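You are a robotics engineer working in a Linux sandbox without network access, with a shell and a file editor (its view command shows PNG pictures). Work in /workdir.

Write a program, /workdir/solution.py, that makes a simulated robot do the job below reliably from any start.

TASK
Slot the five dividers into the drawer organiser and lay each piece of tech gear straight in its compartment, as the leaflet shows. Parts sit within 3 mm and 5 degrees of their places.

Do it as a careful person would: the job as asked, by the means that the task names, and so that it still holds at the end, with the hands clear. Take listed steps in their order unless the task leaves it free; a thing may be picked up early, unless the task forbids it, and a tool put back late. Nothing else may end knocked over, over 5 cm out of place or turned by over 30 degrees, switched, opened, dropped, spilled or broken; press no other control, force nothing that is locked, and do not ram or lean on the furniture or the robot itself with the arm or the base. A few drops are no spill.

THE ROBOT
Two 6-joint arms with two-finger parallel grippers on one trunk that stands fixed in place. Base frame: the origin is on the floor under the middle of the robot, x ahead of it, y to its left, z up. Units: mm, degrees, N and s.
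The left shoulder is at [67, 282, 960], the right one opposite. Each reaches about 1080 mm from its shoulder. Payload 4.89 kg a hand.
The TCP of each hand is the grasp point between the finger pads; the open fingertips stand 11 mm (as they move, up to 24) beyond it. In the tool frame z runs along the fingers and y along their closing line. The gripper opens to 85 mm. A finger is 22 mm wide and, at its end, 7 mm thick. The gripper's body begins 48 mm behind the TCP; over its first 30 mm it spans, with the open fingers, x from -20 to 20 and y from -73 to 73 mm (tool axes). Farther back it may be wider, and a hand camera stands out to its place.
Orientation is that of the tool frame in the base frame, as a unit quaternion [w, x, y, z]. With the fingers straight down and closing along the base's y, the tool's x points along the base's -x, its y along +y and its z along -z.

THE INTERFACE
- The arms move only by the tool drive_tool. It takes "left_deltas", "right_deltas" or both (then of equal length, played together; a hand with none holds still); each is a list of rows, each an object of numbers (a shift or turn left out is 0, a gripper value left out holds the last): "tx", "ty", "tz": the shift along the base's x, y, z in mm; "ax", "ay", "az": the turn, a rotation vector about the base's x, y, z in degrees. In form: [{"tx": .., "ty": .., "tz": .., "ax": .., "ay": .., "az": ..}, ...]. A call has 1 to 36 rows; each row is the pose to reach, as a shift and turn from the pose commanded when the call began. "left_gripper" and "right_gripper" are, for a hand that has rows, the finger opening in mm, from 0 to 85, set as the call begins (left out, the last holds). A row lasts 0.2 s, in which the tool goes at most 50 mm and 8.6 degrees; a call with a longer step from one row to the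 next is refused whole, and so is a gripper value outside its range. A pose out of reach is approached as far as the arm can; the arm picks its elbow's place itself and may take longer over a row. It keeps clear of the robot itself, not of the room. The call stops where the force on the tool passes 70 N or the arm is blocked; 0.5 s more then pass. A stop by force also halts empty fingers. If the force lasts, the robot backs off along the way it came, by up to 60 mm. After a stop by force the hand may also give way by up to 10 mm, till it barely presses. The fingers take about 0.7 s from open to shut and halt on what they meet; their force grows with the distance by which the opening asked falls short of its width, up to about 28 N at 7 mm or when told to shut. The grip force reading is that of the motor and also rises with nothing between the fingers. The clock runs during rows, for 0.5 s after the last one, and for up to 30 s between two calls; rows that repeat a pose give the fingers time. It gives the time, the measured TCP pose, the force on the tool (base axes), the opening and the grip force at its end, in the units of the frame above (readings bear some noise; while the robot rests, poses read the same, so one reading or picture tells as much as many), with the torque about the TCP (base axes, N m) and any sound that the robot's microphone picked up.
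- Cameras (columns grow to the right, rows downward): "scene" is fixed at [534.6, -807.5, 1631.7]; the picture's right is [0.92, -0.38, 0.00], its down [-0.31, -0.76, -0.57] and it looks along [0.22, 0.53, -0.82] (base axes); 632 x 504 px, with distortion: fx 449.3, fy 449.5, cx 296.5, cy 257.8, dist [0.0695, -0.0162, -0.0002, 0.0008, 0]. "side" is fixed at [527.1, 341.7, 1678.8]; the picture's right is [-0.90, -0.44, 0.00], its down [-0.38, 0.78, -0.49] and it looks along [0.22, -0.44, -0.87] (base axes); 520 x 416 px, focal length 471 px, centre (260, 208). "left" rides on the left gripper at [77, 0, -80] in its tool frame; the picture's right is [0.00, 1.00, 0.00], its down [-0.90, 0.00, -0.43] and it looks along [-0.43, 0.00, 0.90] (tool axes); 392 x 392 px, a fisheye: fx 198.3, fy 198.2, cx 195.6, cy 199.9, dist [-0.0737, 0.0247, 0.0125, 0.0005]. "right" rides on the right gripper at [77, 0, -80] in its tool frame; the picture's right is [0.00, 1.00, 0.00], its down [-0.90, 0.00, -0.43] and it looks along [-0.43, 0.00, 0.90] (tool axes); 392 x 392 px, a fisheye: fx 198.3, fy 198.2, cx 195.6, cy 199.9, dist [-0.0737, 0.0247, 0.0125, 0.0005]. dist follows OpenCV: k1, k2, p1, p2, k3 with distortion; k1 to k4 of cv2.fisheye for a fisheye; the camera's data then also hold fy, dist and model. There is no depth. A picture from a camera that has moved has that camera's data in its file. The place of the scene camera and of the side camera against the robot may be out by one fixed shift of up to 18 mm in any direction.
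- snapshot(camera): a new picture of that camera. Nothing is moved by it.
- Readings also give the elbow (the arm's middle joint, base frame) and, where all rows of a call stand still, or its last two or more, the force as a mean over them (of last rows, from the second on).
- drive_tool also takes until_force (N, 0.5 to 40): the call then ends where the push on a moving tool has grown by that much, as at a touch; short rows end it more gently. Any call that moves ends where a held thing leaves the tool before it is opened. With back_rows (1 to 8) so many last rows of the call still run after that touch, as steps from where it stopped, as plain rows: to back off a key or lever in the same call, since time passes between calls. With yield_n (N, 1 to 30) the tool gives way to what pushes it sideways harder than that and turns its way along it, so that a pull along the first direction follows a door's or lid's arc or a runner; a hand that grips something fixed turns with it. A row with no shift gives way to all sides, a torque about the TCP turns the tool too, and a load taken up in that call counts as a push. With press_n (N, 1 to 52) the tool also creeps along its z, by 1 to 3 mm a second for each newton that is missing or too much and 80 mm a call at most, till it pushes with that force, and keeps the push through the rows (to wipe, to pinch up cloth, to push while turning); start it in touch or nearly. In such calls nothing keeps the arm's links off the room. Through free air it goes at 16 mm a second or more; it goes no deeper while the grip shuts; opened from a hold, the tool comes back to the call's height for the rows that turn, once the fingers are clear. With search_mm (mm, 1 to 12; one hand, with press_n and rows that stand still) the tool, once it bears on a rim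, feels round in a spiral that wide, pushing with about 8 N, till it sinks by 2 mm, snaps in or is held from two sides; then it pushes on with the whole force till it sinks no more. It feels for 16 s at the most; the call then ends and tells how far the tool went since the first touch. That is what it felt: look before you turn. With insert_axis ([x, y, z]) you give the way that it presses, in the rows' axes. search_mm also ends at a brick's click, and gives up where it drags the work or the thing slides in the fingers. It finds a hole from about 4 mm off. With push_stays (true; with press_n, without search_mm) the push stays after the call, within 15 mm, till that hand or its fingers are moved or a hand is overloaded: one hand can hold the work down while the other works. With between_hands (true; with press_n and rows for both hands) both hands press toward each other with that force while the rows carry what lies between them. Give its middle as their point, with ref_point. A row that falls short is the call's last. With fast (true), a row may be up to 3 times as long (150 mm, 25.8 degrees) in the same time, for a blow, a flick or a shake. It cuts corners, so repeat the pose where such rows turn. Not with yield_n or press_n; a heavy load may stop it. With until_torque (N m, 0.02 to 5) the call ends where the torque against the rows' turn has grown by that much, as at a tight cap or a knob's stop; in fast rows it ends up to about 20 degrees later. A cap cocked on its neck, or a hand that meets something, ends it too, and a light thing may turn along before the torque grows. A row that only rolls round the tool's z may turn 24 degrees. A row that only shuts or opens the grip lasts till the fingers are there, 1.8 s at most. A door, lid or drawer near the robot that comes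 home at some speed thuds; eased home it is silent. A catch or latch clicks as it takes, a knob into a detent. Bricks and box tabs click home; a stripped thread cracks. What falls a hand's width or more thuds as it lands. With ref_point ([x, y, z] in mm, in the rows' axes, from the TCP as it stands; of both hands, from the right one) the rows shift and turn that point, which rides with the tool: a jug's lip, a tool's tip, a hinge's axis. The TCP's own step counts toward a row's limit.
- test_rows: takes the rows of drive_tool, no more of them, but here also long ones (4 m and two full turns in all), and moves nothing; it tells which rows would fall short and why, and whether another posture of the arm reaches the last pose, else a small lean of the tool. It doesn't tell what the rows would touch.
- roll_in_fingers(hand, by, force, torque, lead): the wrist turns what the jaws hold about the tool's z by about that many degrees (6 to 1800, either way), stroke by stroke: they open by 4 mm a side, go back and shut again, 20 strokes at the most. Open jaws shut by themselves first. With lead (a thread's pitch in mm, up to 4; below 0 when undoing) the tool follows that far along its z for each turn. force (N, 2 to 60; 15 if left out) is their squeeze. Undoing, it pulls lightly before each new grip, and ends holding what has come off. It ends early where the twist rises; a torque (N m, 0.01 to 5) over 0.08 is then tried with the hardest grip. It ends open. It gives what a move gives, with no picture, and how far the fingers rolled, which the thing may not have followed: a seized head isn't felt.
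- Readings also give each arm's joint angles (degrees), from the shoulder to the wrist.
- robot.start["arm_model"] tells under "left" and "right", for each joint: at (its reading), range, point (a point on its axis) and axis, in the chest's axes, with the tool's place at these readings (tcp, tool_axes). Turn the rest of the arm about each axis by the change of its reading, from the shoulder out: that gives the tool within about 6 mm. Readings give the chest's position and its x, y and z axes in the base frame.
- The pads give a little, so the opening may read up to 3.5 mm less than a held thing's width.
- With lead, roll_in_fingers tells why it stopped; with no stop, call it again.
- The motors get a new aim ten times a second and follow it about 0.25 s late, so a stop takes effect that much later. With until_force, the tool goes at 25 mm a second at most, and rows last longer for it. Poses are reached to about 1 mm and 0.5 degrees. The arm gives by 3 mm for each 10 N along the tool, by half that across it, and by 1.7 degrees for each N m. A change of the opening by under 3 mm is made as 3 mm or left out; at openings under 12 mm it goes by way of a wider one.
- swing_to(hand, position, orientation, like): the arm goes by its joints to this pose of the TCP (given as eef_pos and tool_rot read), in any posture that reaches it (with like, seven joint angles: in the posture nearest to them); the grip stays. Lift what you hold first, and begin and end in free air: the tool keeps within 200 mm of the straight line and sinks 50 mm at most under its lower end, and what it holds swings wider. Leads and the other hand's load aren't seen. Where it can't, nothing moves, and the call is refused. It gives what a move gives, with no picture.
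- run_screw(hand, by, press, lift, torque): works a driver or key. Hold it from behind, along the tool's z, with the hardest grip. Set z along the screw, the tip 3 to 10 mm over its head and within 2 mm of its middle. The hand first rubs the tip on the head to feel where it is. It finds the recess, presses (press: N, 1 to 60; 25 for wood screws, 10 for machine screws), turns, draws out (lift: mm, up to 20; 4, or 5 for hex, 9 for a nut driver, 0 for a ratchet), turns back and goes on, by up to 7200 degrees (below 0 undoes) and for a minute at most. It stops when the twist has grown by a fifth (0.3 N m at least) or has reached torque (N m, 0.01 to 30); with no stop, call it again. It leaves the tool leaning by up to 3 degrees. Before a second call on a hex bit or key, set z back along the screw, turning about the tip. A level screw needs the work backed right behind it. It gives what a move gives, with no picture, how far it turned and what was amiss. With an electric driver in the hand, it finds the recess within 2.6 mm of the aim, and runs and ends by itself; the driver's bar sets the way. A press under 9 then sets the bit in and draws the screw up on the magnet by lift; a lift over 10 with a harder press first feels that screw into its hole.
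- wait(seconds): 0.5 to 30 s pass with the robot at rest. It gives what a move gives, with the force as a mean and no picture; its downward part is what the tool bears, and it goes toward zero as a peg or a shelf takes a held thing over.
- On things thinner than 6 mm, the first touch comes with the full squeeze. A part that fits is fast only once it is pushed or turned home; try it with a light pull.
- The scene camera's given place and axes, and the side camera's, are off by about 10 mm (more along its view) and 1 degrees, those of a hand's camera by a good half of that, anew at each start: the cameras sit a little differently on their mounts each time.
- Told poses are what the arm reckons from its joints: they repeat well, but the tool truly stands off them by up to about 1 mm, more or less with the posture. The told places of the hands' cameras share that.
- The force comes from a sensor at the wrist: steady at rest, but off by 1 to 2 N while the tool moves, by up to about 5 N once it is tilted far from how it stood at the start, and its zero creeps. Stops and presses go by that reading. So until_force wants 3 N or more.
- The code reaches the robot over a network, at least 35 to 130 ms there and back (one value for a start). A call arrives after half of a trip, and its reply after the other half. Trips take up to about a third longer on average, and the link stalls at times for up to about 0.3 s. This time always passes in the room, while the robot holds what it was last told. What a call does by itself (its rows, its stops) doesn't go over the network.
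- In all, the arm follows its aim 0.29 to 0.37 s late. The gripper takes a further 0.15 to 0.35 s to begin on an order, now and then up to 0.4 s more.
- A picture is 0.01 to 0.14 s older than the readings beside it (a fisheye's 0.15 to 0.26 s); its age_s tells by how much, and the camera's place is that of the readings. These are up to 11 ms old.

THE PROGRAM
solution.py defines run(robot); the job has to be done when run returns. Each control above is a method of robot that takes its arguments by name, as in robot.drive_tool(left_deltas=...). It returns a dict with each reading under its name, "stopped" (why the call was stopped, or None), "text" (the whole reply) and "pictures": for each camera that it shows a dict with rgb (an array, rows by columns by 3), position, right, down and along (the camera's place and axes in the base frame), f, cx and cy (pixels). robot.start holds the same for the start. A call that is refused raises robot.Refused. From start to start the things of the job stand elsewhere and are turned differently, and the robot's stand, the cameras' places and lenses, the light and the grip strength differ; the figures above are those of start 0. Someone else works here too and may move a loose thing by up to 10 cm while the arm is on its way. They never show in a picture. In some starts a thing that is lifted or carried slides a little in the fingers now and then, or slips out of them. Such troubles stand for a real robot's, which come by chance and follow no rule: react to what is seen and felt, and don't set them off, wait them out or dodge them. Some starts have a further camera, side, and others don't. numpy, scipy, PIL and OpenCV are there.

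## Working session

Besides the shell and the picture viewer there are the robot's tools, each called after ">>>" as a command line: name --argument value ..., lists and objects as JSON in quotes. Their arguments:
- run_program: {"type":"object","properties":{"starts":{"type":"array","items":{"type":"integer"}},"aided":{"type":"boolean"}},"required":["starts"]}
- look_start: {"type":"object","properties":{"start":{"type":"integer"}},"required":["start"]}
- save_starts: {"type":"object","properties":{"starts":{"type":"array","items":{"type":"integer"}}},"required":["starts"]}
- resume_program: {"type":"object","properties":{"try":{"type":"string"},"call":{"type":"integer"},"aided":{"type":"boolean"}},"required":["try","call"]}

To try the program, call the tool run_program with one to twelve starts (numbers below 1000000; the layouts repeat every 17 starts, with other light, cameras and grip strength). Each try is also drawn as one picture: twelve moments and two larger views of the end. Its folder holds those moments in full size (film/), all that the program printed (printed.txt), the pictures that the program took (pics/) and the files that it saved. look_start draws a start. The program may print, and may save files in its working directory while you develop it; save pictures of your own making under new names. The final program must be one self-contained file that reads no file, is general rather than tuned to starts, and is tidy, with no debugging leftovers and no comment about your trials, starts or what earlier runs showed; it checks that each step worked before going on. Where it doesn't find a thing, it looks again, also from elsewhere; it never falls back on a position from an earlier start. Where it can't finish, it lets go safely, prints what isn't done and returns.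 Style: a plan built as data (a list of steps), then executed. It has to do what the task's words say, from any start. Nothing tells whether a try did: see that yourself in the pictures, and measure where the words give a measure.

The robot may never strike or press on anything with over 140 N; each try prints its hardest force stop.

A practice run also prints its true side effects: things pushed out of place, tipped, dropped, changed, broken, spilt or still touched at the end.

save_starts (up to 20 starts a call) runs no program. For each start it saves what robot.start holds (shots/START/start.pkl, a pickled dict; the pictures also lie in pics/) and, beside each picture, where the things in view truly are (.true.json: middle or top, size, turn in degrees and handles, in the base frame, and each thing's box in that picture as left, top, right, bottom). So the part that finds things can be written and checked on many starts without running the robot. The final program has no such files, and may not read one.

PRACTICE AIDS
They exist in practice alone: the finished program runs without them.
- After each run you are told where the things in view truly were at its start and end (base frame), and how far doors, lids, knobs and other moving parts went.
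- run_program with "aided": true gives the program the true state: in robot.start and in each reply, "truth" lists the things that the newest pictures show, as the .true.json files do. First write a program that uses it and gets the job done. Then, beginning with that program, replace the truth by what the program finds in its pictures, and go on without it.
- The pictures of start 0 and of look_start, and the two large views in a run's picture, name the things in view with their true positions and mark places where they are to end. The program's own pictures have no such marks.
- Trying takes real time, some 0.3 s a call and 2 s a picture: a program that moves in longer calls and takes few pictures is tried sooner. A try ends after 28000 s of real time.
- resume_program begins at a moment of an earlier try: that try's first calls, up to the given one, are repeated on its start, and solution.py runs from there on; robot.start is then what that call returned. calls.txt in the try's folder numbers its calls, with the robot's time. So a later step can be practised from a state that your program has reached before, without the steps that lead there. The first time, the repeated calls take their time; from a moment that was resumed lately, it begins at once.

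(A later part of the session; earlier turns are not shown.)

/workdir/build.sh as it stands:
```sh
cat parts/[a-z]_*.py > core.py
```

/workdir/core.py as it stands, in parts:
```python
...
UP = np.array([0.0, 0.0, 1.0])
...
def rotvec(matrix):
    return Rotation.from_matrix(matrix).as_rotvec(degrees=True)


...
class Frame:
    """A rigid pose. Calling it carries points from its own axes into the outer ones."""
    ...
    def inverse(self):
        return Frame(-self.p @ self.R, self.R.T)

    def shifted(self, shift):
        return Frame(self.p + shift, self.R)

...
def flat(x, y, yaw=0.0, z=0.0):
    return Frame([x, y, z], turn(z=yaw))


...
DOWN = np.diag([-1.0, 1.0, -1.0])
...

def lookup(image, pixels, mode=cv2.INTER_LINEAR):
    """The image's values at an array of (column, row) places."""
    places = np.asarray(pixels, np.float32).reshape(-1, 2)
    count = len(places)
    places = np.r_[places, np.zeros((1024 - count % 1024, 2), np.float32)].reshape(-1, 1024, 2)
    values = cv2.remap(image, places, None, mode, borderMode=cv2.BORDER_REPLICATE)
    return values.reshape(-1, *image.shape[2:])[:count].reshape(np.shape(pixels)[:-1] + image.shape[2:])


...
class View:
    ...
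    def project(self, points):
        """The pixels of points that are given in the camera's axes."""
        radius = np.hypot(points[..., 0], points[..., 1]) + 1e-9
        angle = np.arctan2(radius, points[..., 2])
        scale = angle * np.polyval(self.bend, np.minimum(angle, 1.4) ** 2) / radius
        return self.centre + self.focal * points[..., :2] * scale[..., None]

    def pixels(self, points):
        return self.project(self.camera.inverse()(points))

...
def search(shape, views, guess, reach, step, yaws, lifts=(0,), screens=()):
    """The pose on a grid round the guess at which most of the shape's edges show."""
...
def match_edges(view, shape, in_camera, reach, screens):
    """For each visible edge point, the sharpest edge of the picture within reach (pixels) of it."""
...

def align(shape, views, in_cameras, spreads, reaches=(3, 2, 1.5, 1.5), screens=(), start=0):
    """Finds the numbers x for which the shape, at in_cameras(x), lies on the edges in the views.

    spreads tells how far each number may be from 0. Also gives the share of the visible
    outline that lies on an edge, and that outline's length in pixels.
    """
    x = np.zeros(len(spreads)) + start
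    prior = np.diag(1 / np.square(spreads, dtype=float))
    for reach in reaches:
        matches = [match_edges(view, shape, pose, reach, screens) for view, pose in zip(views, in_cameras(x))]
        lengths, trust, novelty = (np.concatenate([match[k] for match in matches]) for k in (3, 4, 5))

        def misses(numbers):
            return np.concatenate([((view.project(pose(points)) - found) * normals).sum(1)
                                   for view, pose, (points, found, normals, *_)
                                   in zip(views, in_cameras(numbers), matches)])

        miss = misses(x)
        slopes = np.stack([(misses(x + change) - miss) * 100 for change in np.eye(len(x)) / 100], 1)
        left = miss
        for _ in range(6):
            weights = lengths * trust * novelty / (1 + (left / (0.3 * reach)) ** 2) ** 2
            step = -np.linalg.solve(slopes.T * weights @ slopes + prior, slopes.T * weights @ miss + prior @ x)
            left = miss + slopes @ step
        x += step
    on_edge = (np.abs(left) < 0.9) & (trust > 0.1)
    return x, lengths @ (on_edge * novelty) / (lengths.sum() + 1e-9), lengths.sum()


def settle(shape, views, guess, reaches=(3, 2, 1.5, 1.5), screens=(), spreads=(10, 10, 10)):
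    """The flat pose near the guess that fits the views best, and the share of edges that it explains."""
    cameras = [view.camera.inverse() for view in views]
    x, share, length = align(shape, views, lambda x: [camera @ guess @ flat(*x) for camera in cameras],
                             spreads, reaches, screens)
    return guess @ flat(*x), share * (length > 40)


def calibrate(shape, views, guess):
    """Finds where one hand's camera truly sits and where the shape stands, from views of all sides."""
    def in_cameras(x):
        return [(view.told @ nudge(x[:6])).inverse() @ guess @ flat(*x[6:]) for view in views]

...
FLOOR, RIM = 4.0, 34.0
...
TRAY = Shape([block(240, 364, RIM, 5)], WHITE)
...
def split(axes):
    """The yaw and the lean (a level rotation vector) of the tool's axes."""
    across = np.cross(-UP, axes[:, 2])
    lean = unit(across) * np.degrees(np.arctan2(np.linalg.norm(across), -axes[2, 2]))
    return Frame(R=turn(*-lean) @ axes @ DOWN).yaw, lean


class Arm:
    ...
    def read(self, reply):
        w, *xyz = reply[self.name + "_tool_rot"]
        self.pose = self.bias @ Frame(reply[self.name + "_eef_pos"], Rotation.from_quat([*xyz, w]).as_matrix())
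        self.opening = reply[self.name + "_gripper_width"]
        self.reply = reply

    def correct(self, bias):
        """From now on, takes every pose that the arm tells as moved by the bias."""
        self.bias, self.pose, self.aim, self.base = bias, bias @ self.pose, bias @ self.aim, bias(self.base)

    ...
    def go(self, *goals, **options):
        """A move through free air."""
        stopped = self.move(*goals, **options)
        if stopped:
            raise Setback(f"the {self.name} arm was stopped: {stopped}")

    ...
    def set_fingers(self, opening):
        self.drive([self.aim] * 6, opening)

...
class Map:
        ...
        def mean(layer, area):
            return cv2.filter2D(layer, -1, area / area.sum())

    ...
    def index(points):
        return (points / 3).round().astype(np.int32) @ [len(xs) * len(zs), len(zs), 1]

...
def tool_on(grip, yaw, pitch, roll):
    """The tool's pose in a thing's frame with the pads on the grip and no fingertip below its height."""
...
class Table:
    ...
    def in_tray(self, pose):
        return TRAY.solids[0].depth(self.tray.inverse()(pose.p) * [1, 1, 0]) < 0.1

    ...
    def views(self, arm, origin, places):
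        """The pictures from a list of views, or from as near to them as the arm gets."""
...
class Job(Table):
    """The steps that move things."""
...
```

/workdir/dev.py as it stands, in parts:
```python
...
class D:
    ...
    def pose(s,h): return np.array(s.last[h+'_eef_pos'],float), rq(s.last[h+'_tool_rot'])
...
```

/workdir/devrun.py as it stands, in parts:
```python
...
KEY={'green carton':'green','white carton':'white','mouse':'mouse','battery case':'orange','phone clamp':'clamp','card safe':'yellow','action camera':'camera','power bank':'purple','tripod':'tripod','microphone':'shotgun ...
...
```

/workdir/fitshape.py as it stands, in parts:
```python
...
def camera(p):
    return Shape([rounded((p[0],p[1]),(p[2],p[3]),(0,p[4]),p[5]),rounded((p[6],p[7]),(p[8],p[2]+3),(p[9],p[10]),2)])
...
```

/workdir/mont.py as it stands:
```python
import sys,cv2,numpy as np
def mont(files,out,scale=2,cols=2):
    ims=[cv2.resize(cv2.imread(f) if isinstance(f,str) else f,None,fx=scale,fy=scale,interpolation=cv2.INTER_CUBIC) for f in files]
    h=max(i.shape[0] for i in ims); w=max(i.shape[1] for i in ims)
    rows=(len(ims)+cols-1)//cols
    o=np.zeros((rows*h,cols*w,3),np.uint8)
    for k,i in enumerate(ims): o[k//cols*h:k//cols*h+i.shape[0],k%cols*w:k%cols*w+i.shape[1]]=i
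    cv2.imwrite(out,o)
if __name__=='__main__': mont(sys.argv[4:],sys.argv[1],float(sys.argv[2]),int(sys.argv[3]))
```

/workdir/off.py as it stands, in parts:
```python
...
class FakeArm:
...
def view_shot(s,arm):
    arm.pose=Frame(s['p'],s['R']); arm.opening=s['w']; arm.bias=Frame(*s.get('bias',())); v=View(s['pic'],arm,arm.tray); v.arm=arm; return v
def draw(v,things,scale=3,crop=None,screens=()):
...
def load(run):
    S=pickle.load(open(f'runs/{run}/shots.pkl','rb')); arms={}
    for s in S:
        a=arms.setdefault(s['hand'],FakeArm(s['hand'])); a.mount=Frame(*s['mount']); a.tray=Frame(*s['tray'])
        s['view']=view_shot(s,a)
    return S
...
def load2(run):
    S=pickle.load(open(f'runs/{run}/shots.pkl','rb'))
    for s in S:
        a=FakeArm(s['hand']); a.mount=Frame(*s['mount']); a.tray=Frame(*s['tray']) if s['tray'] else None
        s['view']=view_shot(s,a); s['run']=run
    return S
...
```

>>> resume_program --try "021_start13" --call 345 --aided true

```text
start 13: the program ran to its end; ended at 1009 s after 51 calls; force stops 0; side effects: none; picture: runs/023_start13/film.png
truly, at the start (base frame, mm): drawer organiser middle [714.0, -134.0, 757.0], turned -91.0 degrees; long divider middle [860.0, -82.0, 758.0], turned -90.0 degrees; long divider middle [884.0, -82.0, 758.0], turned -90.0 degrees; short divider middle [908.0, -82.0, 758.0], turned -90.0 degrees; short divider middle [932.0, -82.0, 758.0], turned -90.0 degrees; short divider middle [956.0, -82.0, 758.0], turned -90.0 degrees; pink travel mouse middle [742.0, -557.0, 755.0], turned -73.0 degrees; green clip microphone carton middle [645.0, 152.0, 757.0], turned 55.0 degrees; purple power bank middle [915.0, 145.0, 752.0], turned 175.0 degrees; mini shotgun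 microphone middle [886.0, -372.0, 757.0], turned -2.0 degrees; white watch strap carton middle [770.0, 308.0, 752.0], turned 127.0 degrees; folded red tripod middle [667.0, -429.0, 753.0], turned 179.0 degrees; blue phone clamp middle [801.0, 132.0, 756.0], turned 4.0 degrees; orange battery case middle [950.0, -481.0, 750.0], turned -50.0 degrees; grey action camera middle [830.0, -446.0, 761.0], turned 171.0 degrees; yellow card safe middle [904.0, 317.0, 750.0], turned 99.0 degrees
truly, at the end (base frame, mm): drawer organiser middle [717.0, -136.0, 757.0], turned -90.0 degrees; long divider middle [686.0, -136.0, 758.0], turned -90.0 degrees; long divider middle [749.0, -136.0, 758.0], turned -90.0 degrees; short divider middle [717.0, -71.0, 758.0], turned 180.0 degrees; short divider middle [717.0, -136.0, 758.0], turned 180.0 degrees; short divider middle [717.0, -201.0, 758.0], turned 180.0 degrees; pink travel mouse middle [645.0, 136.0, 755.0], turned -93.0 degrees; green clip microphone carton middle [791.0, -15.0, 761.0], turned 90.0 degrees; purple power bank middle [915.0, 145.0, 752.0], turned 175.0 degrees; mini shotgun microphone middle [886.0, -372.0, 757.0], turned -2.0 degrees; white watch strap carton middle [716.0, -15.0, 756.0], turned 90.0 degrees; folded red tripod middle [667.0, -429.0, 753.0], turned 179.0 degrees; blue phone clamp middle [801.0, 132.0, 756.0], turned 4.0 degrees; orange battery case middle [950.0, -481.0, 750.0], turned -50.0 degrees; grey action camera middle [830.0, -446.0, 761.0], turned 171.0 degrees; yellow card safe middle [904.0, 317.0, 750.0], turned 99.0 degrees
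60 depth -0.2 w 50.0 thick 5.0 [-0.5, 0.0, 0.9] 0.1 [715.9, -168.0, 793.2]
60 depth 1.7 w 50.0 thick 5.0 [0.7, -0.5, 0.3] 0.0 [716.1, -168.1, 791.3]
60 depth 3.5 w 49.6 thick 5.2 [1.5, -0.3, 0.0] 0.1 [716.3, -168.0, 789.6]
60 depth 4.6 w 50.4 thick 4.8 [1.2, -0.3, 1.4] 0.1 [715.9, -167.6, 788.3]
60 depth 7.0 w 51.6 thick 4.2 [0.0, -0.2, 2.6] 0.0 [715.9, -167.6, 785.6]
60 depth 11.5 w 51.2 thick 4.4 [0.6, -0.6, 0.2] 0.2 [715.2, -168.0, 781.2]
60 depth 14.4 w 51.2 thick 4.4 [1.0, -0.3, -2.0] 0.0 [716.1, -168.7, 778.3]
60 depth 17.1 w 50.8 thick 4.6 [0.6, -1.0, -1.8] 0.0 [716.2, -167.5, 775.7]
60 depth 22.2 w 49.6 thick 5.2 [-0.4, -1.4, -2.7] 0.1 [715.9, -167.9, 770.9]
60 depth 24.2 w 49.2 thick 5.4 [-0.3, 0.7, -2.9] 0.0 [717.1, -168.2, 768.9]
60 depth 26.1 w 49.6 thick 5.2 [0.3, -1.8, 4.3] 0.1 [716.9, -167.8, 767.0]
```

View /workdir/runs/023_start13/film.png

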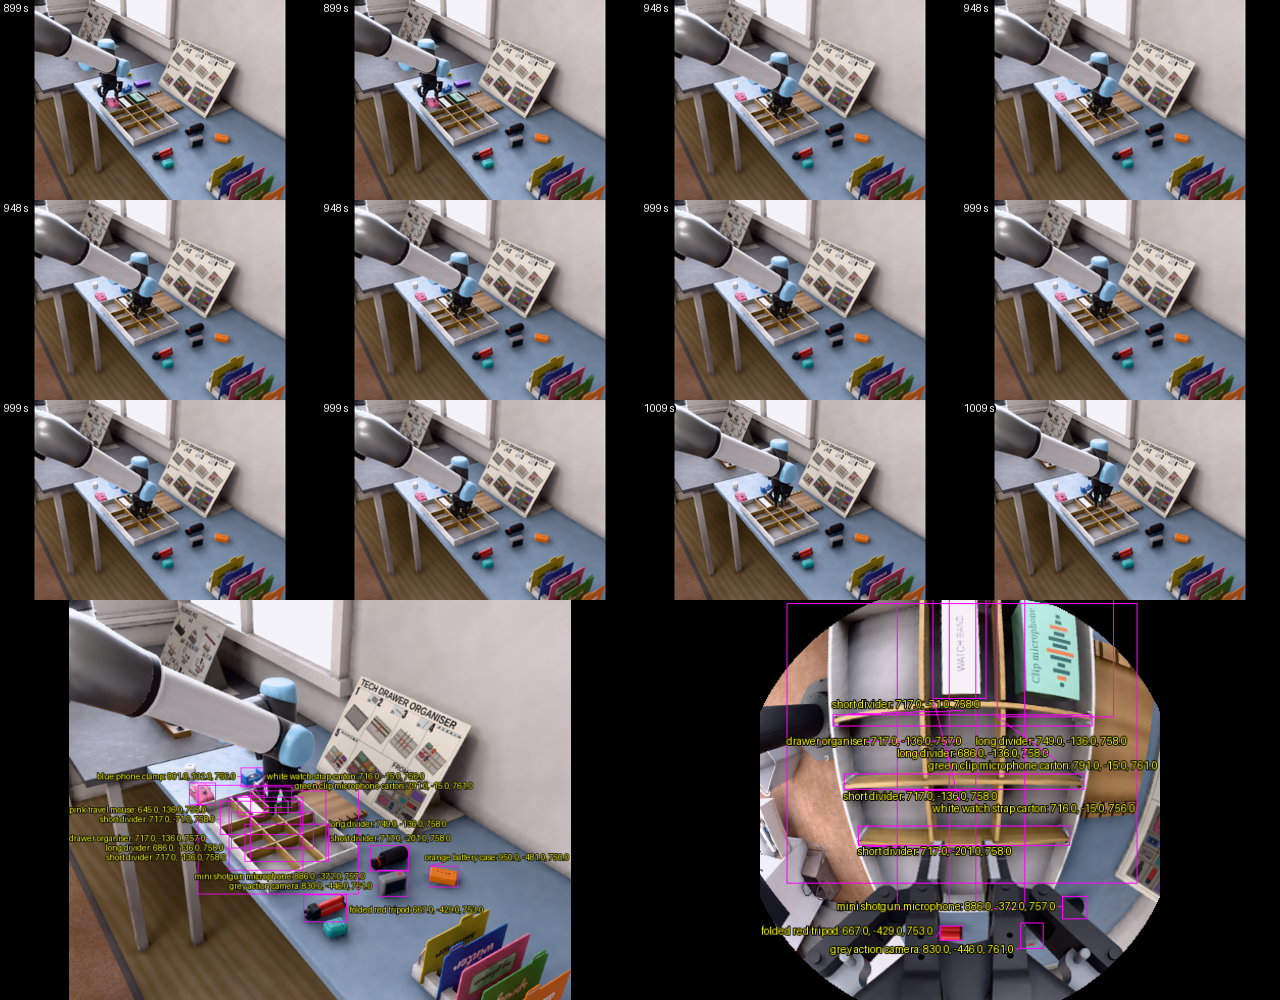

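```bash
cd /workdir && cat > solution.py <<'E'
import numpy as np
np.set_printoptions(suppress=True)
def run(robot):
    S={'r':robot.start}
    def to(p,w=None,hold=2,step=30,**k):
        d=np.array(p,float)-S['r']['right_eef_pos']; n=int(np.ceil(np.linalg.norm(d)/step+1e-6))
        rows=[dict(zip(('tx','ty','tz'),(d*min(1,(i+1)/n)).tolist())) for i in range(n+hold)]
        if w is not None: k['right_gripper']=w
        S['r']=robot.drive_tool(right_deltas=rows,**k); return S['r']
    to((645,0,830)); to((645,152,830)); to((645,152,764)); to((645,152,764),80,6); to((645,152,850))
    to((545,-400,850),0,6)
    for d in (2,4,6,8,10,13,16,19,22,25,28,31,34,37,40,44):
        z=740-d+24.3
        x0=555 if d<30 else 545
        to((x0,-400,z))
        r=to((x0+25,-400,z),None,0,1.0,until_force=4); p=np.array(r['right_eef_pos'])
        r=to(p+[1.5,0,0],None,4); 
        print('depth',round(740-(r['right_eef_pos'][2]-24.3),1),'stop',p[0],'pressed',r['right_eef_pos'][0],r['right_force'],r['right_gripper_width'])
        to((x0,-400,z))
    to((545,-400,850))
E
```

```text
(no output)
```

>>> resume_program --try "021_start13" --call 345 --aided true

```text
start 13: the program ran to its end; ended at 1036 s after 71 calls; force stops 0; side effects: none; picture: runs/024_start13/film.png
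truly, at the start (base frame, mm): drawer organiser middle [714.0, -134.0, 757.0], turned -91.0 degrees; long divider middle [860.0, -82.0, 758.0], turned -90.0 degrees; long divider middle [884.0, -82.0, 758.0], turned -90.0 degrees; short divider middle [908.0, -82.0, 758.0], turned -90.0 degrees; short divider middle [932.0, -82.0, 758.0], turned -90.0 degrees; short divider middle [956.0, -82.0, 758.0], turned -90.0 degrees; pink travel mouse middle [742.0, -557.0, 755.0], turned -73.0 degrees; green clip microphone carton middle [645.0, 152.0, 757.0], turned 55.0 degrees; purple power bank middle [915.0, 145.0, 752.0], turned 175.0 degrees; mini shotgun microphone middle [886.0, -372.0, 757.0], turned -2.0 degrees; white watch strap carton middle [770.0, 308.0, 752.0], turned 127.0 degrees; folded red tripod middle [667.0, -429.0, 753.0], turned 179.0 degrees; blue phone clamp middle [801.0, 132.0, 756.0], turned 4.0 degrees; orange battery case middle [950.0, -481.0, 750.0], turned -50.0 degrees; grey action camera middle [830.0, -446.0, 761.0], turned 171.0 degrees; yellow card safe middle [904.0, 317.0, 750.0], turned 99.0 degrees
truly, at the end (base frame, mm): drawer organiser middle [716.0, -136.0, 757.0], turned -90.0 degrees; long divider middle [684.0, -135.0, 758.0], turned -90.0 degrees; long divider middle [748.0, -135.0, 758.0], turned -90.0 degrees; short divider middle [716.0, -71.0, 758.0], turned 180.0 degrees; short divider middle [716.0, -136.0, 758.0], turned 180.0 degrees; short divider middle [716.0, -201.0, 758.0], turned 180.0 degrees; pink travel mouse middle [645.0, 137.0, 755.0], turned -91.0 degrees; green clip microphone carton middle [790.0, -14.0, 761.0], turned 90.0 degrees; purple power bank middle [915.0, 145.0, 752.0], turned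 175.0 degrees; mini shotgun microphone middle [886.0, -372.0, 757.0], turned -2.0 degrees; white watch strap carton middle [716.0, -14.0, 756.0], turned 90.0 degrees; folded red tripod middle [667.0, -429.0, 753.0], turned 179.0 degrees; blue phone clamp middle [801.0, 132.0, 756.0], turned 4.0 degrees; orange battery case middle [950.0, -481.0, 750.0], turned -50.0 degrees; grey action camera middle [830.0, -446.0, 761.0], turned 171.0 degrees; yellow card safe middle [904.0, 317.0, 750.0], turned 99.0 degrees
depth 1.6 stop 568.2 pressed 568.4 [-3.9, -1.9, 2.1] 0.0
depth 3.5 stop 568.3 pressed 568.4 [-3.9, -1.8, 1.1] 0.0
depth 6.2 stop 563.5 pressed 563.6 [-6.3, -0.3, 2.1] 0.0
depth 8.1 stop 562.8 pressed 562.9 [-4.1, -1.5, 1.8] 0.0
depth 9.6 stop 562.1 pressed 562.1 [-4.3, -1.8, 0.9] 0.0
depth 13.6 stop 561.9 pressed 561.9 [-4.2, -1.7, 1.6] 0.0
depth 16.2 stop 561.7 pressed 561.7 [-4.5, -1.7, 1.3] 0.0
depth 19.1 stop 561.7 pressed 561.7 [-3.8, -1.5, 0.8] 0.0
depth 21.9 stop 561.7 pressed 561.7 [-3.7, -1.8, 1.2] 0.0
depth 24.9 stop 561.7 pressed 561.7 [-4.2, -1.5, 1.2] 0.0
depth 27.9 stop 561.5 pressed 561.5 [-2.2, 0.4, 1.0] 0.0
depth 31.5 stop 561.0 pressed 561.0 [-4.0, -1.8, 1.2] 0.0
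depth 34.3 stop 560.8 pressed 560.8 [-3.7, -1.9, 1.1] 0.0
depth 37.2 stop 560.4 pressed 560.4 [-4.6, -1.9, 2.0] 0.0
depth 39.2 stop 557.3 pressed 557.3 [-3.0, 0.7, 3.3] 0.0
depth 43.0 stop 549.8 pressed 550.2 [-3.7, -1.5, 3.4] 0.0
```

```bash
cd /workdir; cat > rs.py <<'E'
"""dev: rebuild a Job on resume from a run's shots + truth"""
import devrun, core, pickle, numpy as np
from core import *
from off import KEY
core.LOG=devrun.LOG
def restore(robot,run,call,start):
    st=pickle.load(open(f'/workdir/shots/{start%17}/start.pkl','rb'))
    robot.start=dict(robot.start); robot.start.setdefault('arm_model',st['arm_model']); robot.start.setdefault('chest position',st['chest position'])
    S=[s for s in pickle.load(open(f'/workdir/runs/{run}/shots.pkl','rb')) if s['call']<=call]
    J=Job(robot); J.tray=Frame(*S[-1]['tray'])
    for a in J.arms:
        s=[s for s in S if s['hand']==a.name][-1]; a.mount=Frame(*s['mount']); a.correct(Frame(*s['bias']))
    J.rack=J.tray@flat(160,0,-90,FLOOR); J.leaflet=flat(1003,J.tray.p[1],0,J.tray.p[2])
    for d in J.dividers: d.slot=None; d.pose=J.tray@d.place
    for th in J.gear:
        if th.name in KEY:
            t=[t for s in S for t in s['truth'] or [] if KEY[th.name] in t['name']][-1]
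            th.pose=flat(*t['centre'][:2],t['yaw'],J.tray.p[2])@flat(3*(th.name=='tripod'),0)
            if J.in_tray(th.pose): th.pose=th.pose.shifted(4*UP)
    return J
def truth(robot,arm,*keys):
    T=robot.snapshot(camera=arm.name)['truth']
    return [(t['name'].split()[-1],np.array(t['centre']).astype(int).tolist(),int(t['yaw']),t.get('tilt')) for k in keys for t in T if k in t['name']]
E
cat > exp7.py <<'E'
from rs import *
def main(robot):
    J=restore(robot,'021_start13',345,13); a=J.busy=J.right; G={t.name:t for t in J.gear}
    m=G['mouse']; m.pose=None
    goal=flat(650,140,-90,J.tray.p[2]); hold=tool_on(m.grip,0,0,0)
    a.go(a.aim.shifted(30*UP),(goal@hold).shifted(70*UP),goal@hold)
    for extra in (0.7,1.4,2,3.2):
        w=a.opening; a.set_fingers(w+extra); print('from',w,'asked',round(w+extra,1),'got',a.opening,a.reply['right_finger_force']); a.set_fingers(45)
    w=a.opening; a.set_fingers(w+4.5); print(a.opening); a.set_fingers(w+1.4); print('two step',w,a.opening)
    a.set_fingers(70)
    for x in (0,8,14,20,26,32):
        a.go(goal@tool_on((x,0,52,3),0,0,0)); a.set_fingers(40); print(x,a.opening,truth(robot,a,'mouse')); a.set_fingers(70)
    a.go(a.aim.shifted(80*UP))
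def run(robot): devrun.run(robot,main)
E
printf "import sys; sys.path.insert(0,'/workdir')\nfrom exp7 import run\n" > solution.py
```

```text
(no output)
```

>>> resume_program --try "021_start13" --call 345 --aided true

```text
start 13: the program ran to its end; ended at 964 s after 37 calls; force stops 0; side effects: none; picture: runs/025_start13/film.png
truly, at the start (base frame, mm): drawer organiser middle [714.0, -134.0, 757.0], turned -91.0 degrees; long divider middle [860.0, -82.0, 758.0], turned -90.0 degrees; long divider middle [884.0, -82.0, 758.0], turned -90.0 degrees; short divider middle [908.0, -82.0, 758.0], turned -90.0 degrees; short divider middle [932.0, -82.0, 758.0], turned -90.0 degrees; short divider middle [956.0, -82.0, 758.0], turned -90.0 degrees; pink travel mouse middle [742.0, -557.0, 755.0], turned -73.0 degrees; green clip microphone carton middle [645.0, 152.0, 757.0], turned 55.0 degrees; purple power bank middle [915.0, 145.0, 752.0], turned 175.0 degrees; mini shotgun microphone middle [886.0, -372.0, 757.0], turned -2.0 degrees; white watch strap carton middle [770.0, 308.0, 752.0], turned 127.0 degrees; folded red tripod middle [667.0, -429.0, 753.0], turned 179.0 degrees; blue phone clamp middle [801.0, 132.0, 756.0], turned 4.0 degrees; orange battery case middle [950.0, -481.0, 750.0], turned -50.0 degrees; grey action camera middle [830.0, -446.0, 761.0], turned 171.0 degrees; yellow card safe middle [904.0, 317.0, 750.0], turned 99.0 degrees
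truly, at the end (base frame, mm): drawer organiser middle [716.0, -136.0, 757.0], turned -90.0 degrees; long divider middle [684.0, -135.0, 758.0], turned -90.0 degrees; long divider middle [748.0, -135.0, 758.0], turned -90.0 degrees; short divider middle [716.0, -71.0, 758.0], turned 180.0 degrees; short divider middle [716.0, -136.0, 758.0], turned 180.0 degrees; short divider middle [716.0, -201.0, 758.0], turned 180.0 degrees; pink travel mouse middle [650.0, 140.0, 755.0], turned -90.0 degrees; green clip microphone carton middle [790.0, -14.0, 761.0], turned 90.0 degrees; purple power bank middle [915.0, 145.0, 752.0], turned 175.0 degrees; mini shotgun microphone middle [886.0, -372.0, 757.0], turned -2.0 degrees; white watch strap carton middle [716.0, -14.0, 756.0], turned 90.0 degrees; folded red tripod middle [667.0, -429.0, 753.0], turned 179.0 degrees; blue phone clamp middle [801.0, 132.0, 756.0], turned 4.0 degrees; orange battery case middle [950.0, -481.0, 750.0], turned -50.0 degrees; grey action camera middle [830.0, -446.0, 761.0], turned 171.0 degrees; yellow card safe middle [904.0, 317.0, 750.0], turned 99.0 degrees
from 54.8 asked 55.5 got 56.0 0.0
from 54.8 asked 56.2 got 56.8 0.1
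from 54.8 asked 56.8 got 56.8 0.0
from 54.8 asked 58.0 got 57.6 0.1
59.6
two step 54.8 56.8
0 54.0 [('mouse', [650, 140, 755], -91, 0)]
8 52.8 [('mouse', [649, 140, 755], -91, 0)]
14 52.0 [('mouse', [650, 140, 755], -91, 0)]
20 51.6 [('mouse', [650, 140, 755], -91, 0)]
26 50.4 [('mouse', [650, 140, 756], -91, 0)]
32 49.6 [('mouse', [650, 140, 755], -90, 0)]
```

```bash
cd /workdir && grep -h -B0 -A3 -E "^\[[0-9]+\] (phone clamp|earbud|charger|action camera|tripod|card safe)" runs/021_start*/log.txt | grep -E "closed|\('" | sed 's/  */ /g' | cut -c1-120 | paste - - | awk '{print}' | sed 's/cost.*closed/ ->/' | sort -k2,3 | cut -c1-170; cat > t28.py <<'E'
from off import *
S=load2('021_start7')
V=[s['view'] for s in S if s['tag']=='tray' and 130<s['call']<=143]
tray=V[0].tray
for v in V: print(settle(TRAY,[v],tray,(4,3,2,1.5))[1])
g=search(TRAY,V[1:],tray,30,3,range(-4,5)); q,sh=settle(TRAY,V[1:],g,(4,3,2,1.5,1.5)); print((tray.inverse()@g).p,(tray.inverse()@g).yaw,(tray.inverse()@q).p,sh)
q2,sh=settle(TRAY,V[1:],tray,(4,3,2,1.5,1.5)); print((tray.inverse()@q2).p,sh)
cv2.imwrite('v1.png',np.hstack([draw(v,[(TRAY,q)],2,(tray.p,150)) for v in V[1:3]]))
E
python t28.py
```

```text
[468] action camera [('right', 40.0, [-173.0, 1.0, -10.0, 0.0], [-8.8, 3.0, 43.2])]  -> False [ 0.2 0.3 -0.1] 25.8 26 41.3
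[498] action camera [('right', 40.0, [-35.0, 0.0, -0.0, 0.0], [-11.0, 3.0, 41.7])]  -> False [ 0.3 -0.3 0.1] 26.0 26 34.4
[511] action camera [('right', 40.0, [-0.0, 0.0, -0.0, 0.0], [-11.0, 3.0, 41.7])]  -> False [0.1 0.4 0.3] 26.0 26 35.3
[527] action camera [('right', 40.0, [-149.0, 0.0, -0.0, 0.0], [-11.0, 3.0, 41.7])]  -> False [0.3 0.1 0.3] 26.0 26 35.7
[574] action camera [('right', 40.0, [-10.0, 0.0, -0.0, 0.0], [-11.0, 3.0, 41.7])]  -> False [ 0.2 -0.1 -0.5] 26.0 26 36.3
[588] action camera [('left', 40.0, [-90.0, 0.0, -0.0, 0.0], [-11.0, 3.0, 41.7])]  -> False [-0.2 -0.2 0.4] 26.0 26 37.4
[430] card safe [('right', 46.0, [36.0, 0.0, -0.0, 0.0], [0.0, 0.0, 27.2])]  -> False [-0.1 -0.2 -0.4] 31.9 32 37.5
[442] card safe [('right', 46.0, [84.0, 20.0, -2.0, 0.0], [-4.2, 0.0, 29.6])]  -> False [-0.1 -0.1 0.3] 32.0 32 33.6
[465] card safe [('right', 46.0, [58.0, 0.0, -0.0, 0.0], [0.0, 0.0, 27.2])]  -> False [ 0. 0.5 -0.1] 32.0 32 35.4
[514] card safe [('left', 46.0, [-81.0, -10.0, -2.0, 0.0], [2.1, -0.0, 28.8])]  -> False [-0.3 0.2 0.2] 32.0 32 37.9
[392] charger [('left', 44.0, [-38.0, -0.0, 0.0, 0.0], [0.0, 0.0, 35.4])]  -> False [-0.5 0.4 0.6] 30.0 30 35.9
[410] charger [('left', 44.0, [6.0, 0.0, -0.0, 0.0], [0.0, 0.0, 35.4])]  -> False [-0.3 0.1 0.5] 29.9 30 37.5
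[367] charger [('right', 44.0, [58.0, 0.0, -0.0, 0.0], [0.0, 0.0, 35.4])]  -> False [ 0.2 0.2 -0.2] 30.0 30 39.8
[459] charger [('right', 44.0, [58.0, 0.0, -0.0, 0.0], [0.0, 0.0, 35.4])]  -> False [-0.2 -0.1 -0.3] 30.0 30 34.7
[448] earbud case [('right', 46.0, [-6.0, 0.0, -0.0, 0.0], [0.0, 0.0, 28.2])]  -> False [ 0.4 -0.3 0.4] 31.9 32 37.6
[461] earbud case [('right', 46.0, [-30.0, 0.0, -0.0, 0.0], [0.0, 0.0, 28.2])]  -> False [-0. 0.1 0.1] 32.0 32 34.8
[508] earbud case [('right', 46.0, [-26.0, 0.0, -0.0, 0.0], [0.0, 0.0, 28.2])]  -> False [-0. -0.3 -0.3] 32.0 32 34.9
[554] earbud case [('right', 46.0, [-11.0, 0.0, -0.0, 0.0], [0.0, 0.0, 28.2])]  -> False [-0.4 0. 0.6] 32.0 32 35.6
[384] phone clamp [('right', 46.0, [83.0, 0.0, -0.0, 0.0], [0.0, 0.0, 26.2])]  -> False [ 0.2 0.6 -0.2] 31.9 32 37.3
[421] phone clamp [('left', 47.8, [89.0, -20.0, -8.0, 0.0], [4.2, 1.6, 31.2])]  -> False [ 0.2 0.5 -0.1] 33.2 32 37.3
[428] phone clamp [('left', 46.0, [12.0, 0.0, -0.0, 0.0], [0.0, 0.0, 26.2])]  -> False [-0. -0. -0.] 32.0 32 35.4
[479] phone clamp [('left', 46.0, [4.0, 0.0, -0.0, 0.0], [0.0, 0.0, 26.2])]  -> False [-0.1 -0.2 -0.1] 32.0 32 36.9
[518] tripod [('right', 40.0, [-96.0, 0.0, -0.0, 0.0], [6.0, 0.0, 26.2])]  -> False [ 0.1 -0.2 0. ] 25.8 26 38.2
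[548] tripod [('right', 41.0, [-94.0, -0.0, -4.0, 0.0], [6.0, 0.9, 27.3])]  -> False [-0.2 -0.2 -0.1] 26.0 26 37.3
[595] tripod [('right', 40.0, [6.0, 0.0, -0.0, 0.0], [6.0, 0.0, 26.2])]  -> False [-0. 0. 0.3] 26.0 26 37.2
[656] tripod [('right', 40.0, [-1.0, 0.0, -0.0, 0.0], [6.0, 0.0, 26.2])]  -> False [ 0.2 -0.4 0.2] 26.0 26 36.5
0.9440669623705543
0.5230345410197021
0.7301528464340191
0.5022468013721871
[0. 0. 0.] -9.755179455284507e-17 [-1.20709897 -1.57255366  0.        ] 0.6015488990073884
[-1.20709897 -1.57255366  0.        ] 0.6015488990073884
```

View /workdir/v1.png

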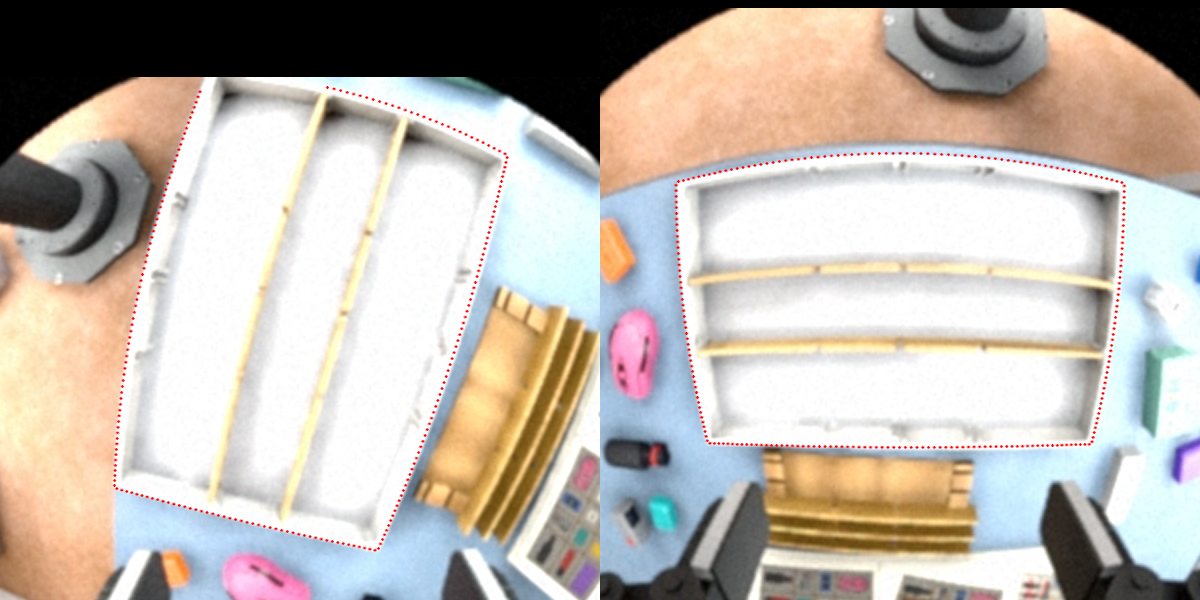

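```bash
cd /workdir && cat > t28.py <<'E'
from off import *
S=load2('021_start7')
def res(v,q):
    pts,found,n,l,tr,_=match_edges(v,TRAY,v.camera.inverse()@q,3,())
    m=((found-v.pixels(q(pts)))*n).sum(1); out=[]
    for sel in (pts[:,0]<-119.9,pts[:,0]>119.9,pts[:,1]<-181.9,pts[:,1]>181.9):
        sel=sel&(tr>.1); out.append(np.median(m[sel]).round(1) if sel.sum()>5 else None)
    return np.array(out,float),round(np.mean(tr),2)
for s in S:
    if s['tag'] in('tray','calibrate') and s['hand']=='right' and s['call']<260 and s['tray'] is not None or s['call']<32 and s['call']>8:
        v=s['view']
        if s['call']<32:
            a=FakeArm(); a.mount=Frame(*S[20]['mount']); a.tray=Frame(*S[20]['tray']); v=view_shot(s,a)
        q,sh=settle(TRAY,[v],v.tray,(4,3,2,1.5))
        print(s['call'],s['tag'],round(s['pic'].get('age_s',0),2),v.camera.p.round(),round(Frame(R=s['R']@DOWN).yaw),(v.tray.inverse()@q).p[:2].round(1),round(sh,2),*res(v,q),round(v.rgb.mean()))
E
python t28.py
```

```text
9 calibrate 0.23 [ 727. -213.  990.] -141 [-0.5 -3.2] 0.61 [-0. nan  0. nan] 0.64 159
11 calibrate 0.25 [ 707. -214. 1060.] -66 [ 2.3 -0.1] 0.56 [ 2.8 -0.   0.   2.6] 0.83 154
13 calibrate 0.22 [ 708. -323.  970.] 9 [0.9 0.3] 0.62 [ nan  0.1 -0.   2.3] 0.69 155
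15 calibrate 0.25 [ 686. -103.  970.] 9 [ 0.9 -4.9] 0.42 [nan  0. -0. nan] 0.5 161
17 calibrate 0.23 [ 647. -214. 1070.] 9 [ 0.9 -1.6] 0.47 [ 2.7  0.  -0.   2.7] 0.91 152
19 calibrate 0.25 [ 707. -214. 1061.] 84 [ 1.  -4.5] 0.53 [ 3.   0.  -0.   1.5] 0.55 158
21 calibrate 0.25 [ 727. -214.  990.] 159 [-2.  -5.8] 0.48 [0.1 nan 0.  nan] 0.46 166
23 calibrate 0.26 [678. -84. 905.] 89 [2.8 0.1] 0.66 [nan  0. nan -0.] 0.58 163
26 calibrate 0.25 [736. -84. 905.] -91 [-4.   1.2] 0.33 [ 0. nan nan nan] 0.29 170
28 calibrate 0.25 [ 737. -343.  905.] -91 [-1.9  1.6] 0.76 [0.2 nan 0.  nan] 0.7 162
31 calibrate 0.23 [ 676. -344.  905.] 89 [ 3.  -3.2] 0.74 [nan 0.1 0.  nan] 0.75 163
104 tray 0.23 [ 666. -187. 1055.] 0 [ 1.2 -1.1] 0.56 [ 1.4  0.1 -0.   0.9] 0.62 169
106 tray 0.25 [ 729. -205. 1056.] -75 [ 0.7 -0.4] 0.83 [0.8 0.1 0.  0.8] 0.88 161
108 tray 0.24 [ 671. -203. 1066.] 0 [-0.2 -0. ] 0.96 [0.2 0.4 0.1 0.3] 0.88 155
110 tray 0.23 [ 730. -199. 1056.] 75 [-0.3  0.4] 0.82 [0.2 0.7 0.1 0.6] 0.84 158
137 tray 0.23 [ 665. -188. 1055.] 0 [-0.2 -0.9] 0.94 [0.1 0.6 0.1 0.5] 0.86 156
139 tray 0.25 [ 712. -188. 1056.] -75 [-1.7 -2.1] 0.52 [0.  1.7 0.  1.1] 0.84 166
141 tray 0.24 [ 655. -187. 1066.] 0 [-0.6 -1.5] 0.73 [0.1 1.  0.  0.8] 0.82 158
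143 tray 0.24 [ 714. -183. 1056.] 75 [-1.4 -0.8] 0.5 [ 0.   1.7 -0.   1. ] 0.77 164
178 tray 0.23 [ 665. -188. 1056.] 0 [-0.3 -1.1] 1.0 [0.1 0.2 0.1 0.2] 0.92 150
180 tray 0.24 [ 712. -189. 1056.] -75 [-0.8 -1.5] 0.81 [0.5 0.6 0.  0.4] 0.88 157
182 tray 0.23 [ 655. -186. 1066.] 0 [-1.  -1.3] 0.85 [0.1 0.8 0.1 0.7] 0.84 156
184 tray 0.23 [ 715. -183. 1056.] 75 [ 0.5 -0.2] 0.87 [0.8 0.1 0.  0.1] 0.89 152
213 tray 0.24 [ 664. -188. 1056.] 0 [-1.6  0.3] 1.0 [0.2 0.1 0.1 0. ] 0.96 143
215 tray 0.23 [ 711. -189. 1055.] -75 [-1.4 -0.1] 0.97 [0.3 0.2 0.  0.4] 0.89 153
217 tray 0.25 [ 655. -188. 1065.] 0 [-1.5 -0.1] 1.0 [0.2 0.4 0.1 0.4] 0.87 152
219 tray 0.25 [ 714. -184. 1056.] 75 [-0.9  0.8] 1.0 [ 0.1  0.1 -0.1 -0.1] 0.95 145
248 tray 0.24 [ 663. -188. 1056.] 0 [-0.9 -0. ] 0.94 [0.2 0.5 0.1 0.4] 0.88 151
250 tray 0.25 [ 710. -190. 1055.] -75 [-0.5 -0. ] 0.98 [0.2 0.1 0.  0.1] 0.91 148
252 tray 0.24 [ 653. -188. 1066.] 0 [-0.8  0.1] 1.0 [0.1 0.3 0.1 0.1] 0.93 145
254 tray 0.24 [ 713. -184. 1055.] 75 [-0.4  0.2] 0.88 [0.4 0.5 0.  0.6] 0.83 156
```

```bash
cd /workdir && cp core.py old/core_ctx6.py && python - <<'E'
p='parts/b_vision.py'; s=open(p).read()
old=s[s.index('def align('):s.index('def settle(')]
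new='''def align(shape, views, in_cameras, spreads, reaches=(3, 2, 1.5, 1.5), screens=(), start=0):
    """Finds the numbers x for which the shape, at in_cameras(x), lies on the edges in the views.

    spreads tells how far each number may be from 0. Bright shapes swell with the exposure, which
    is allowed for in each view. Also gives the share of the visible outline that lies on an edge,
    and that outline's length in pixels.
    """
    x, swells = np.zeros(len(spreads)) + start, np.zeros(len(views))
    for reach in reaches:
        matches = [match_edges(view, shape, pose, reach, screens) for view, pose in zip(views, in_cameras(x))]
        lengths, trust, novelty = (np.concatenate([match[k] for match in matches]) for k in (3, 4, 5))
        owners = np.repeat(np.eye(len(views)), [len(match[0]) for match in matches], axis=0) * bool(shape.bright)
        prior = np.diag(np.r_[1 / np.square(spreads, dtype=float), 1 + SWELL * (lengths * trust) @ owners])

        def misses(numbers):
            return np.concatenate([((view.project(pose(points)) - found) * normals).sum(1)
                                   for view, pose, (points, found, normals, *_)
                                   in zip(views, in_cameras(numbers), matches)]) + owners @ swells

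        left = miss = misses(x)
        slopes = np.column_stack([*((misses(x + change) - miss) * 100 for change in np.eye(len(x)) / 100), owners])
        for _ in range(6):
            weighted = slopes.T * lengths * trust * novelty / (1 + (left / (0.3 * reach)) ** 2) ** 2
            step = -np.linalg.solve(weighted @ slopes + prior, weighted @ miss + prior @ np.r_[x, swells])
            left = miss + slopes @ step
        x, swells = x + step[:len(x)], swells + step[len(x):]
    on_edge = (np.abs(left) < 0.9) & (trust > 0.1)
    return x, lengths @ (on_edge * novelty) / (lengths.sum() + 1e-9), lengths.sum()


'''
s=s.replace(old,new).replace('def lookup(','SWELL = 0.1\n\n\ndef lookup(',1)
open(p,'w').write(s)
E
sh build.sh
cat > t29.py <<'E'
from off import *
runs=['021_start7','021_start2','021_start10','021_start13','020_start9','020_start4']
D={}
for r in runs:
    S=load2(r); G=[]; cur=[]
    for s in S:
        if s['tag']=='tray' and s['hand']=='right': cur.append(s)
        if len(cur)==4 or s['tag']!='tray':
            if len(cur)==4: G.append([q['view'] for q in cur])
            cur=[]
    # after each follow: the next views until the next manipulation
    C=[]
    for k,s in enumerate(S[:-1]):
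        if s['tag'].startswith('check') and 'divider' in s['tag'] and S[k-1]['tag']=='tray': C.append(([q['view'] for q in S[k-3:k]],[s['view'],S[k+1]['view']]))
    O=[([q['view'] for q in S[k-3:k]],next(q['view'] for q in S[k:] if q['tag'].startswith('over'))) for k,s in enumerate(S[:-12]) if s['tag'].startswith('check') and 'divider' in s['tag'] and S[k-1]['tag']=='tray']
    D[r]=G[:6],C,O; del S
for sw in (1e6,0.3,0.1,0.03):
    core.SWELL=sw; print('swell',sw)
    for r,(G,C,O) in D.items():
        e=[];sh=[];c=[];o=[]
        for V in G:
            q,s=settle(TRAY,V[1:],V[0].tray,(4,3,2,1.5,1.5)); sh.append(s)
            e+=[(q.inverse()@settle(TRAY,[v],q,(4,3,2,1.5))[0]).p[:2] for v in V]
        for V,W in C:
            q,s=settle(TRAY,V,V[0].tray,(4,3,2,1.5,1.5)); c.append((q.inverse()@settle(TRAY,W,q,(4,3,2,1.5))[0]).p[:2])
        for V,w in O:
            q,s=settle(TRAY,V,V[0].tray,(4,3,2,1.5,1.5)); o.append((q.inverse()@settle(TRAY,[w],q,(4,3,2,1.5))[0]).p[:2])
        rms=lambda e: np.sqrt(np.mean(np.square(e),0)).round(2)
        print('  ',r,'min share',round(min(sh),2),'single',rms(e),'check',rms(c),'over',rms(o))
E
python t29.py
```

```text
swell 1000000.0
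   021_start7 min share 0.6 single [0.72 0.49] check [0.41 0.38] over [0.48 0.68]
   021_start2 min share 0.99 single [0.12 0.13] check [0.2  0.16] over [0.35 0.45]
   021_start10 min share 0.93 single [0.25 0.24] check [0.21 0.41] over [0.35 0.3 ]
   021_start13 min share 0.98 single [0.29 0.12] check [0.36 0.48] over [0.3  0.74]
   020_start9 min share 1.0 single [0.32 0.16] check [0.25 0.38] over [0.65 0.49]
   020_start4 min share 1.0 single [0.18 0.16] check [0.21 0.23] over [0.41 0.33]
swell 0.3
   021_start7 min share 0.67 single [0.65 0.5 ] check [0.3  0.14] over [0.63 0.55]
   021_start2 min share 0.99 single [0.11 0.12] check [0.21 0.14] over [0.37 0.44]
   021_start10 min share 0.93 single [0.2  0.18] check [0.19 0.54] over [0.35 0.3 ]
   021_start13 min share 0.98 single [0.27 0.13] check [0.37 0.49] over [0.31 0.71]
   020_start9 min share 1.0 single [0.3  0.16] check [0.25 0.39] over [0.66 0.47]
   020_start4 min share 1.0 single [0.15 0.16] check [0.17 0.25] over [0.41 0.18]
swell 0.1
   021_start7 min share 0.83 single [0.56 0.43] check [0.26 0.08] over [0.72 0.47]
   021_start2 min share 0.99 single [0.11 0.12] check [0.21 0.15] over [0.39 0.48]
   021_start10 min share 0.93 single [0.3 0.3] check [0.2  0.59] over [0.36 0.3 ]
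   021_start13 min share 0.98 single [0.26 0.13] check [0.37 0.5 ] over [0.3  0.71]
   020_start9 min share 1.0 single [0.3  0.16] check [0.26 0.4 ] over [0.65 0.45]
   020_start4 min share 1.0 single [0.14 0.16] check [0.16 0.27] over [0.42 0.19]
swell 0.03
   021_start7 min share 0.84 single [0.52 0.43] check [0.21 0.1 ] over [0.75 0.41]
   021_start2 min share 0.99 single [0.11 0.12] check [0.21 0.19] over [0.41 0.53]
   021_start10 min share 0.93 single [0.32 0.35] check [0.2  0.62] over [0.4  0.35]
   021_start13 min share 0.98 single [0.26 0.14] check [0.37 0.5 ] over [0.3  0.71]
   020_start9 min share 1.0 single [0.3  0.16] check [0.26 0.42] over [0.65 0.45]
   020_start4 min share 1.0 single [0.13 0.16] check [0.15 0.28] over [0.43 0.23]
```

```bash
cd /workdir && cat > t30.py <<'E'
from off import *
runs=['021_start7','021_start2','021_start10','021_start13','020_start9','020_start4']
for r in runs:
  S=pickle.load(open(f'runs/{r}/shots.pkl','rb')); S=[s for s in S if s['hand']=='right' and s['call']<300]
  cal=[s for s in S if s['tag']=='calibrate'][-11:]; t0=Frame(*[s for s in S if s['tag']=='rack'][0]['tray'])
  for sw in (1e6,0.2,0.05):
    core.SWELL=sw; a=FakeArm(); a.tray=t0
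    mount,tray,share=calibrate(TRAY,[view_shot(s,a) for s in cal],t0); a.mount=mount
    e=[];sh=[];c=[];o=[]
    for k,s in enumerate(S[:-12]):
        if s['tag'].startswith('check') and 'divider' in s['tag'] and S[k-1]['tag']=='tray':
            a.tray=Frame(*s['tray']); V=[view_shot(q,a) for q in S[k-4:k]]; W=[view_shot(q,a) for q in S[k:k+2]]
            q,s_=settle(TRAY,V[1:],a.tray,(4,3,2,1.5,1.5)); sh.append(s_)
            e+=[(q.inverse()@settle(TRAY,[v],q,(4,3,2,1.5))[0]).p[:2] for v in V]
            c.append((q.inverse()@settle(TRAY,W,q,(4,3,2,1.5))[0]).p[:2])
            w=next((q for q in S[k:] if q['tag'].startswith('over')),None)
            if w: o.append((q.inverse()@settle(TRAY,[view_shot(w,a)],q,(4,3,2,1.5))[0]).p[:2])
    rms=lambda e: np.sqrt(np.mean(np.square(e),0)).round(2)
    print(r,sw,mount.p.round(1),rotvec(mount.R).round(2),round(share,2),'min share',round(min(sh),2),'single',rms(e),'check',rms(c),'over',rms(o))
E
python t30.py
```

```text
021_start7 1000000.0 [-1.6  0.4  5.1] [ 0.09  0.04 -0.07] 0.92 min share 0.83 single [0.71 0.51] check [0.42 0.41] over [0.53 0.78]
021_start7 0.2 [-1.7  0.6  5.1] [ 0.15  0.05 -0.07] 0.93 min share 0.95 single [0.4  0.41] check [0.38 0.09] over [0.71 0.48]
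021_start7 0.05 [-1.8  0.9  5. ] [ 0.2   0.06 -0.06] 0.94 min share 0.95 single [0.32 0.36] check [0.33 0.02] over [0.77 0.3 ]
021_start2 1000000.0 [-1.1  0.6  2.5] [-0.61  0.32 -0.57] 1.0 min share 0.99 single [0.14 0.1 ] check [0.22 0.17] over [0.38 0.48]
021_start2 0.2 [-1.2  0.6  2.5] [-0.6   0.34 -0.56] 1.0 min share 0.99 single [0.11 0.09] check [0.22 0.15] over [0.41 0.46]
021_start2 0.05 [-1.3  0.6  2.6] [-0.6   0.34 -0.56] 1.0 min share 0.99 single [0.11 0.09] check [0.22 0.18] over [0.44 0.55]
021_start10 1000000.0 [-0.2 -1.2 -1.8] [ 0.15 -0.2   0.11] 0.97 min share 0.94 single [0.27 0.28] check [0.16 0.44] over [0.33 0.27]
021_start10 0.2 [-0.3 -1.2 -1.9] [ 0.15 -0.19  0.11] 0.98 min share 0.93 single [0.23 0.22] check [0.15 0.53] over [0.32 0.27]
021_start10 0.05 [-0.4 -1.2 -2. ] [ 0.15 -0.18  0.12] 0.98 min share 0.93 single [0.36 0.42] check [0.14 0.57] over [0.33 0.29]
021_start13 1000000.0 [-1.5 -7.4 -7. ] [-0.   -0.26  0.55] 0.92 min share 0.98 single [0.3  0.12] check [0.36 0.48] over [0.3  0.74]
021_start13 0.2 [-1.3 -6.9 -7. ] [ 0.08 -0.31  0.56] 0.98 min share 0.98 single [0.29 0.12] check [0.32 0.54] over [0.24 0.72]
021_start13 0.05 [-1.3 -7.  -7. ] [ 0.07 -0.3   0.56] 0.98 min share 0.98 single [0.28 0.11] check [0.32 0.53] over [0.24 0.7 ]
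020_start9 1000000.0 [-3.6 -7.7 -3.3] [-0.37 -0.04  0.2 ] 0.99 min share 1.0 single [0.36 0.16] check [0.27 0.41] over [0.65 0.5 ]
020_start9 0.2 [-3.7 -7.5 -3.3] [-0.34 -0.01  0.23] 1.0 min share 1.0 single [0.31 0.15] check [0.24 0.46] over [0.7  0.44]
020_start9 0.05 [-3.8 -7.4 -3.4] [-0.32 -0.    0.24] 1.0 min share 1.0 single [0.3  0.16] check [0.24 0.49] over [0.7  0.37]
020_start4 1000000.0 [-1.3  2.7  1.2] [-0.11 -0.02  0.48] 1.0 min share 1.0 single [0.16 0.15] check [0.19 0.26] over [0.41 0.32]
020_start4 0.2 [-1.4  2.8  1.2] [-0.1  -0.01  0.49] 1.0 min share 1.0 single [0.13 0.15] check [0.16 0.31] over [0.44 0.19]
020_start4 0.05 [-1.4  2.8  1.3] [-0.09 -0.    0.49] 1.0 min share 1.0 single [0.12 0.14] check [0.15 0.34] over [0.47 0.22]
```

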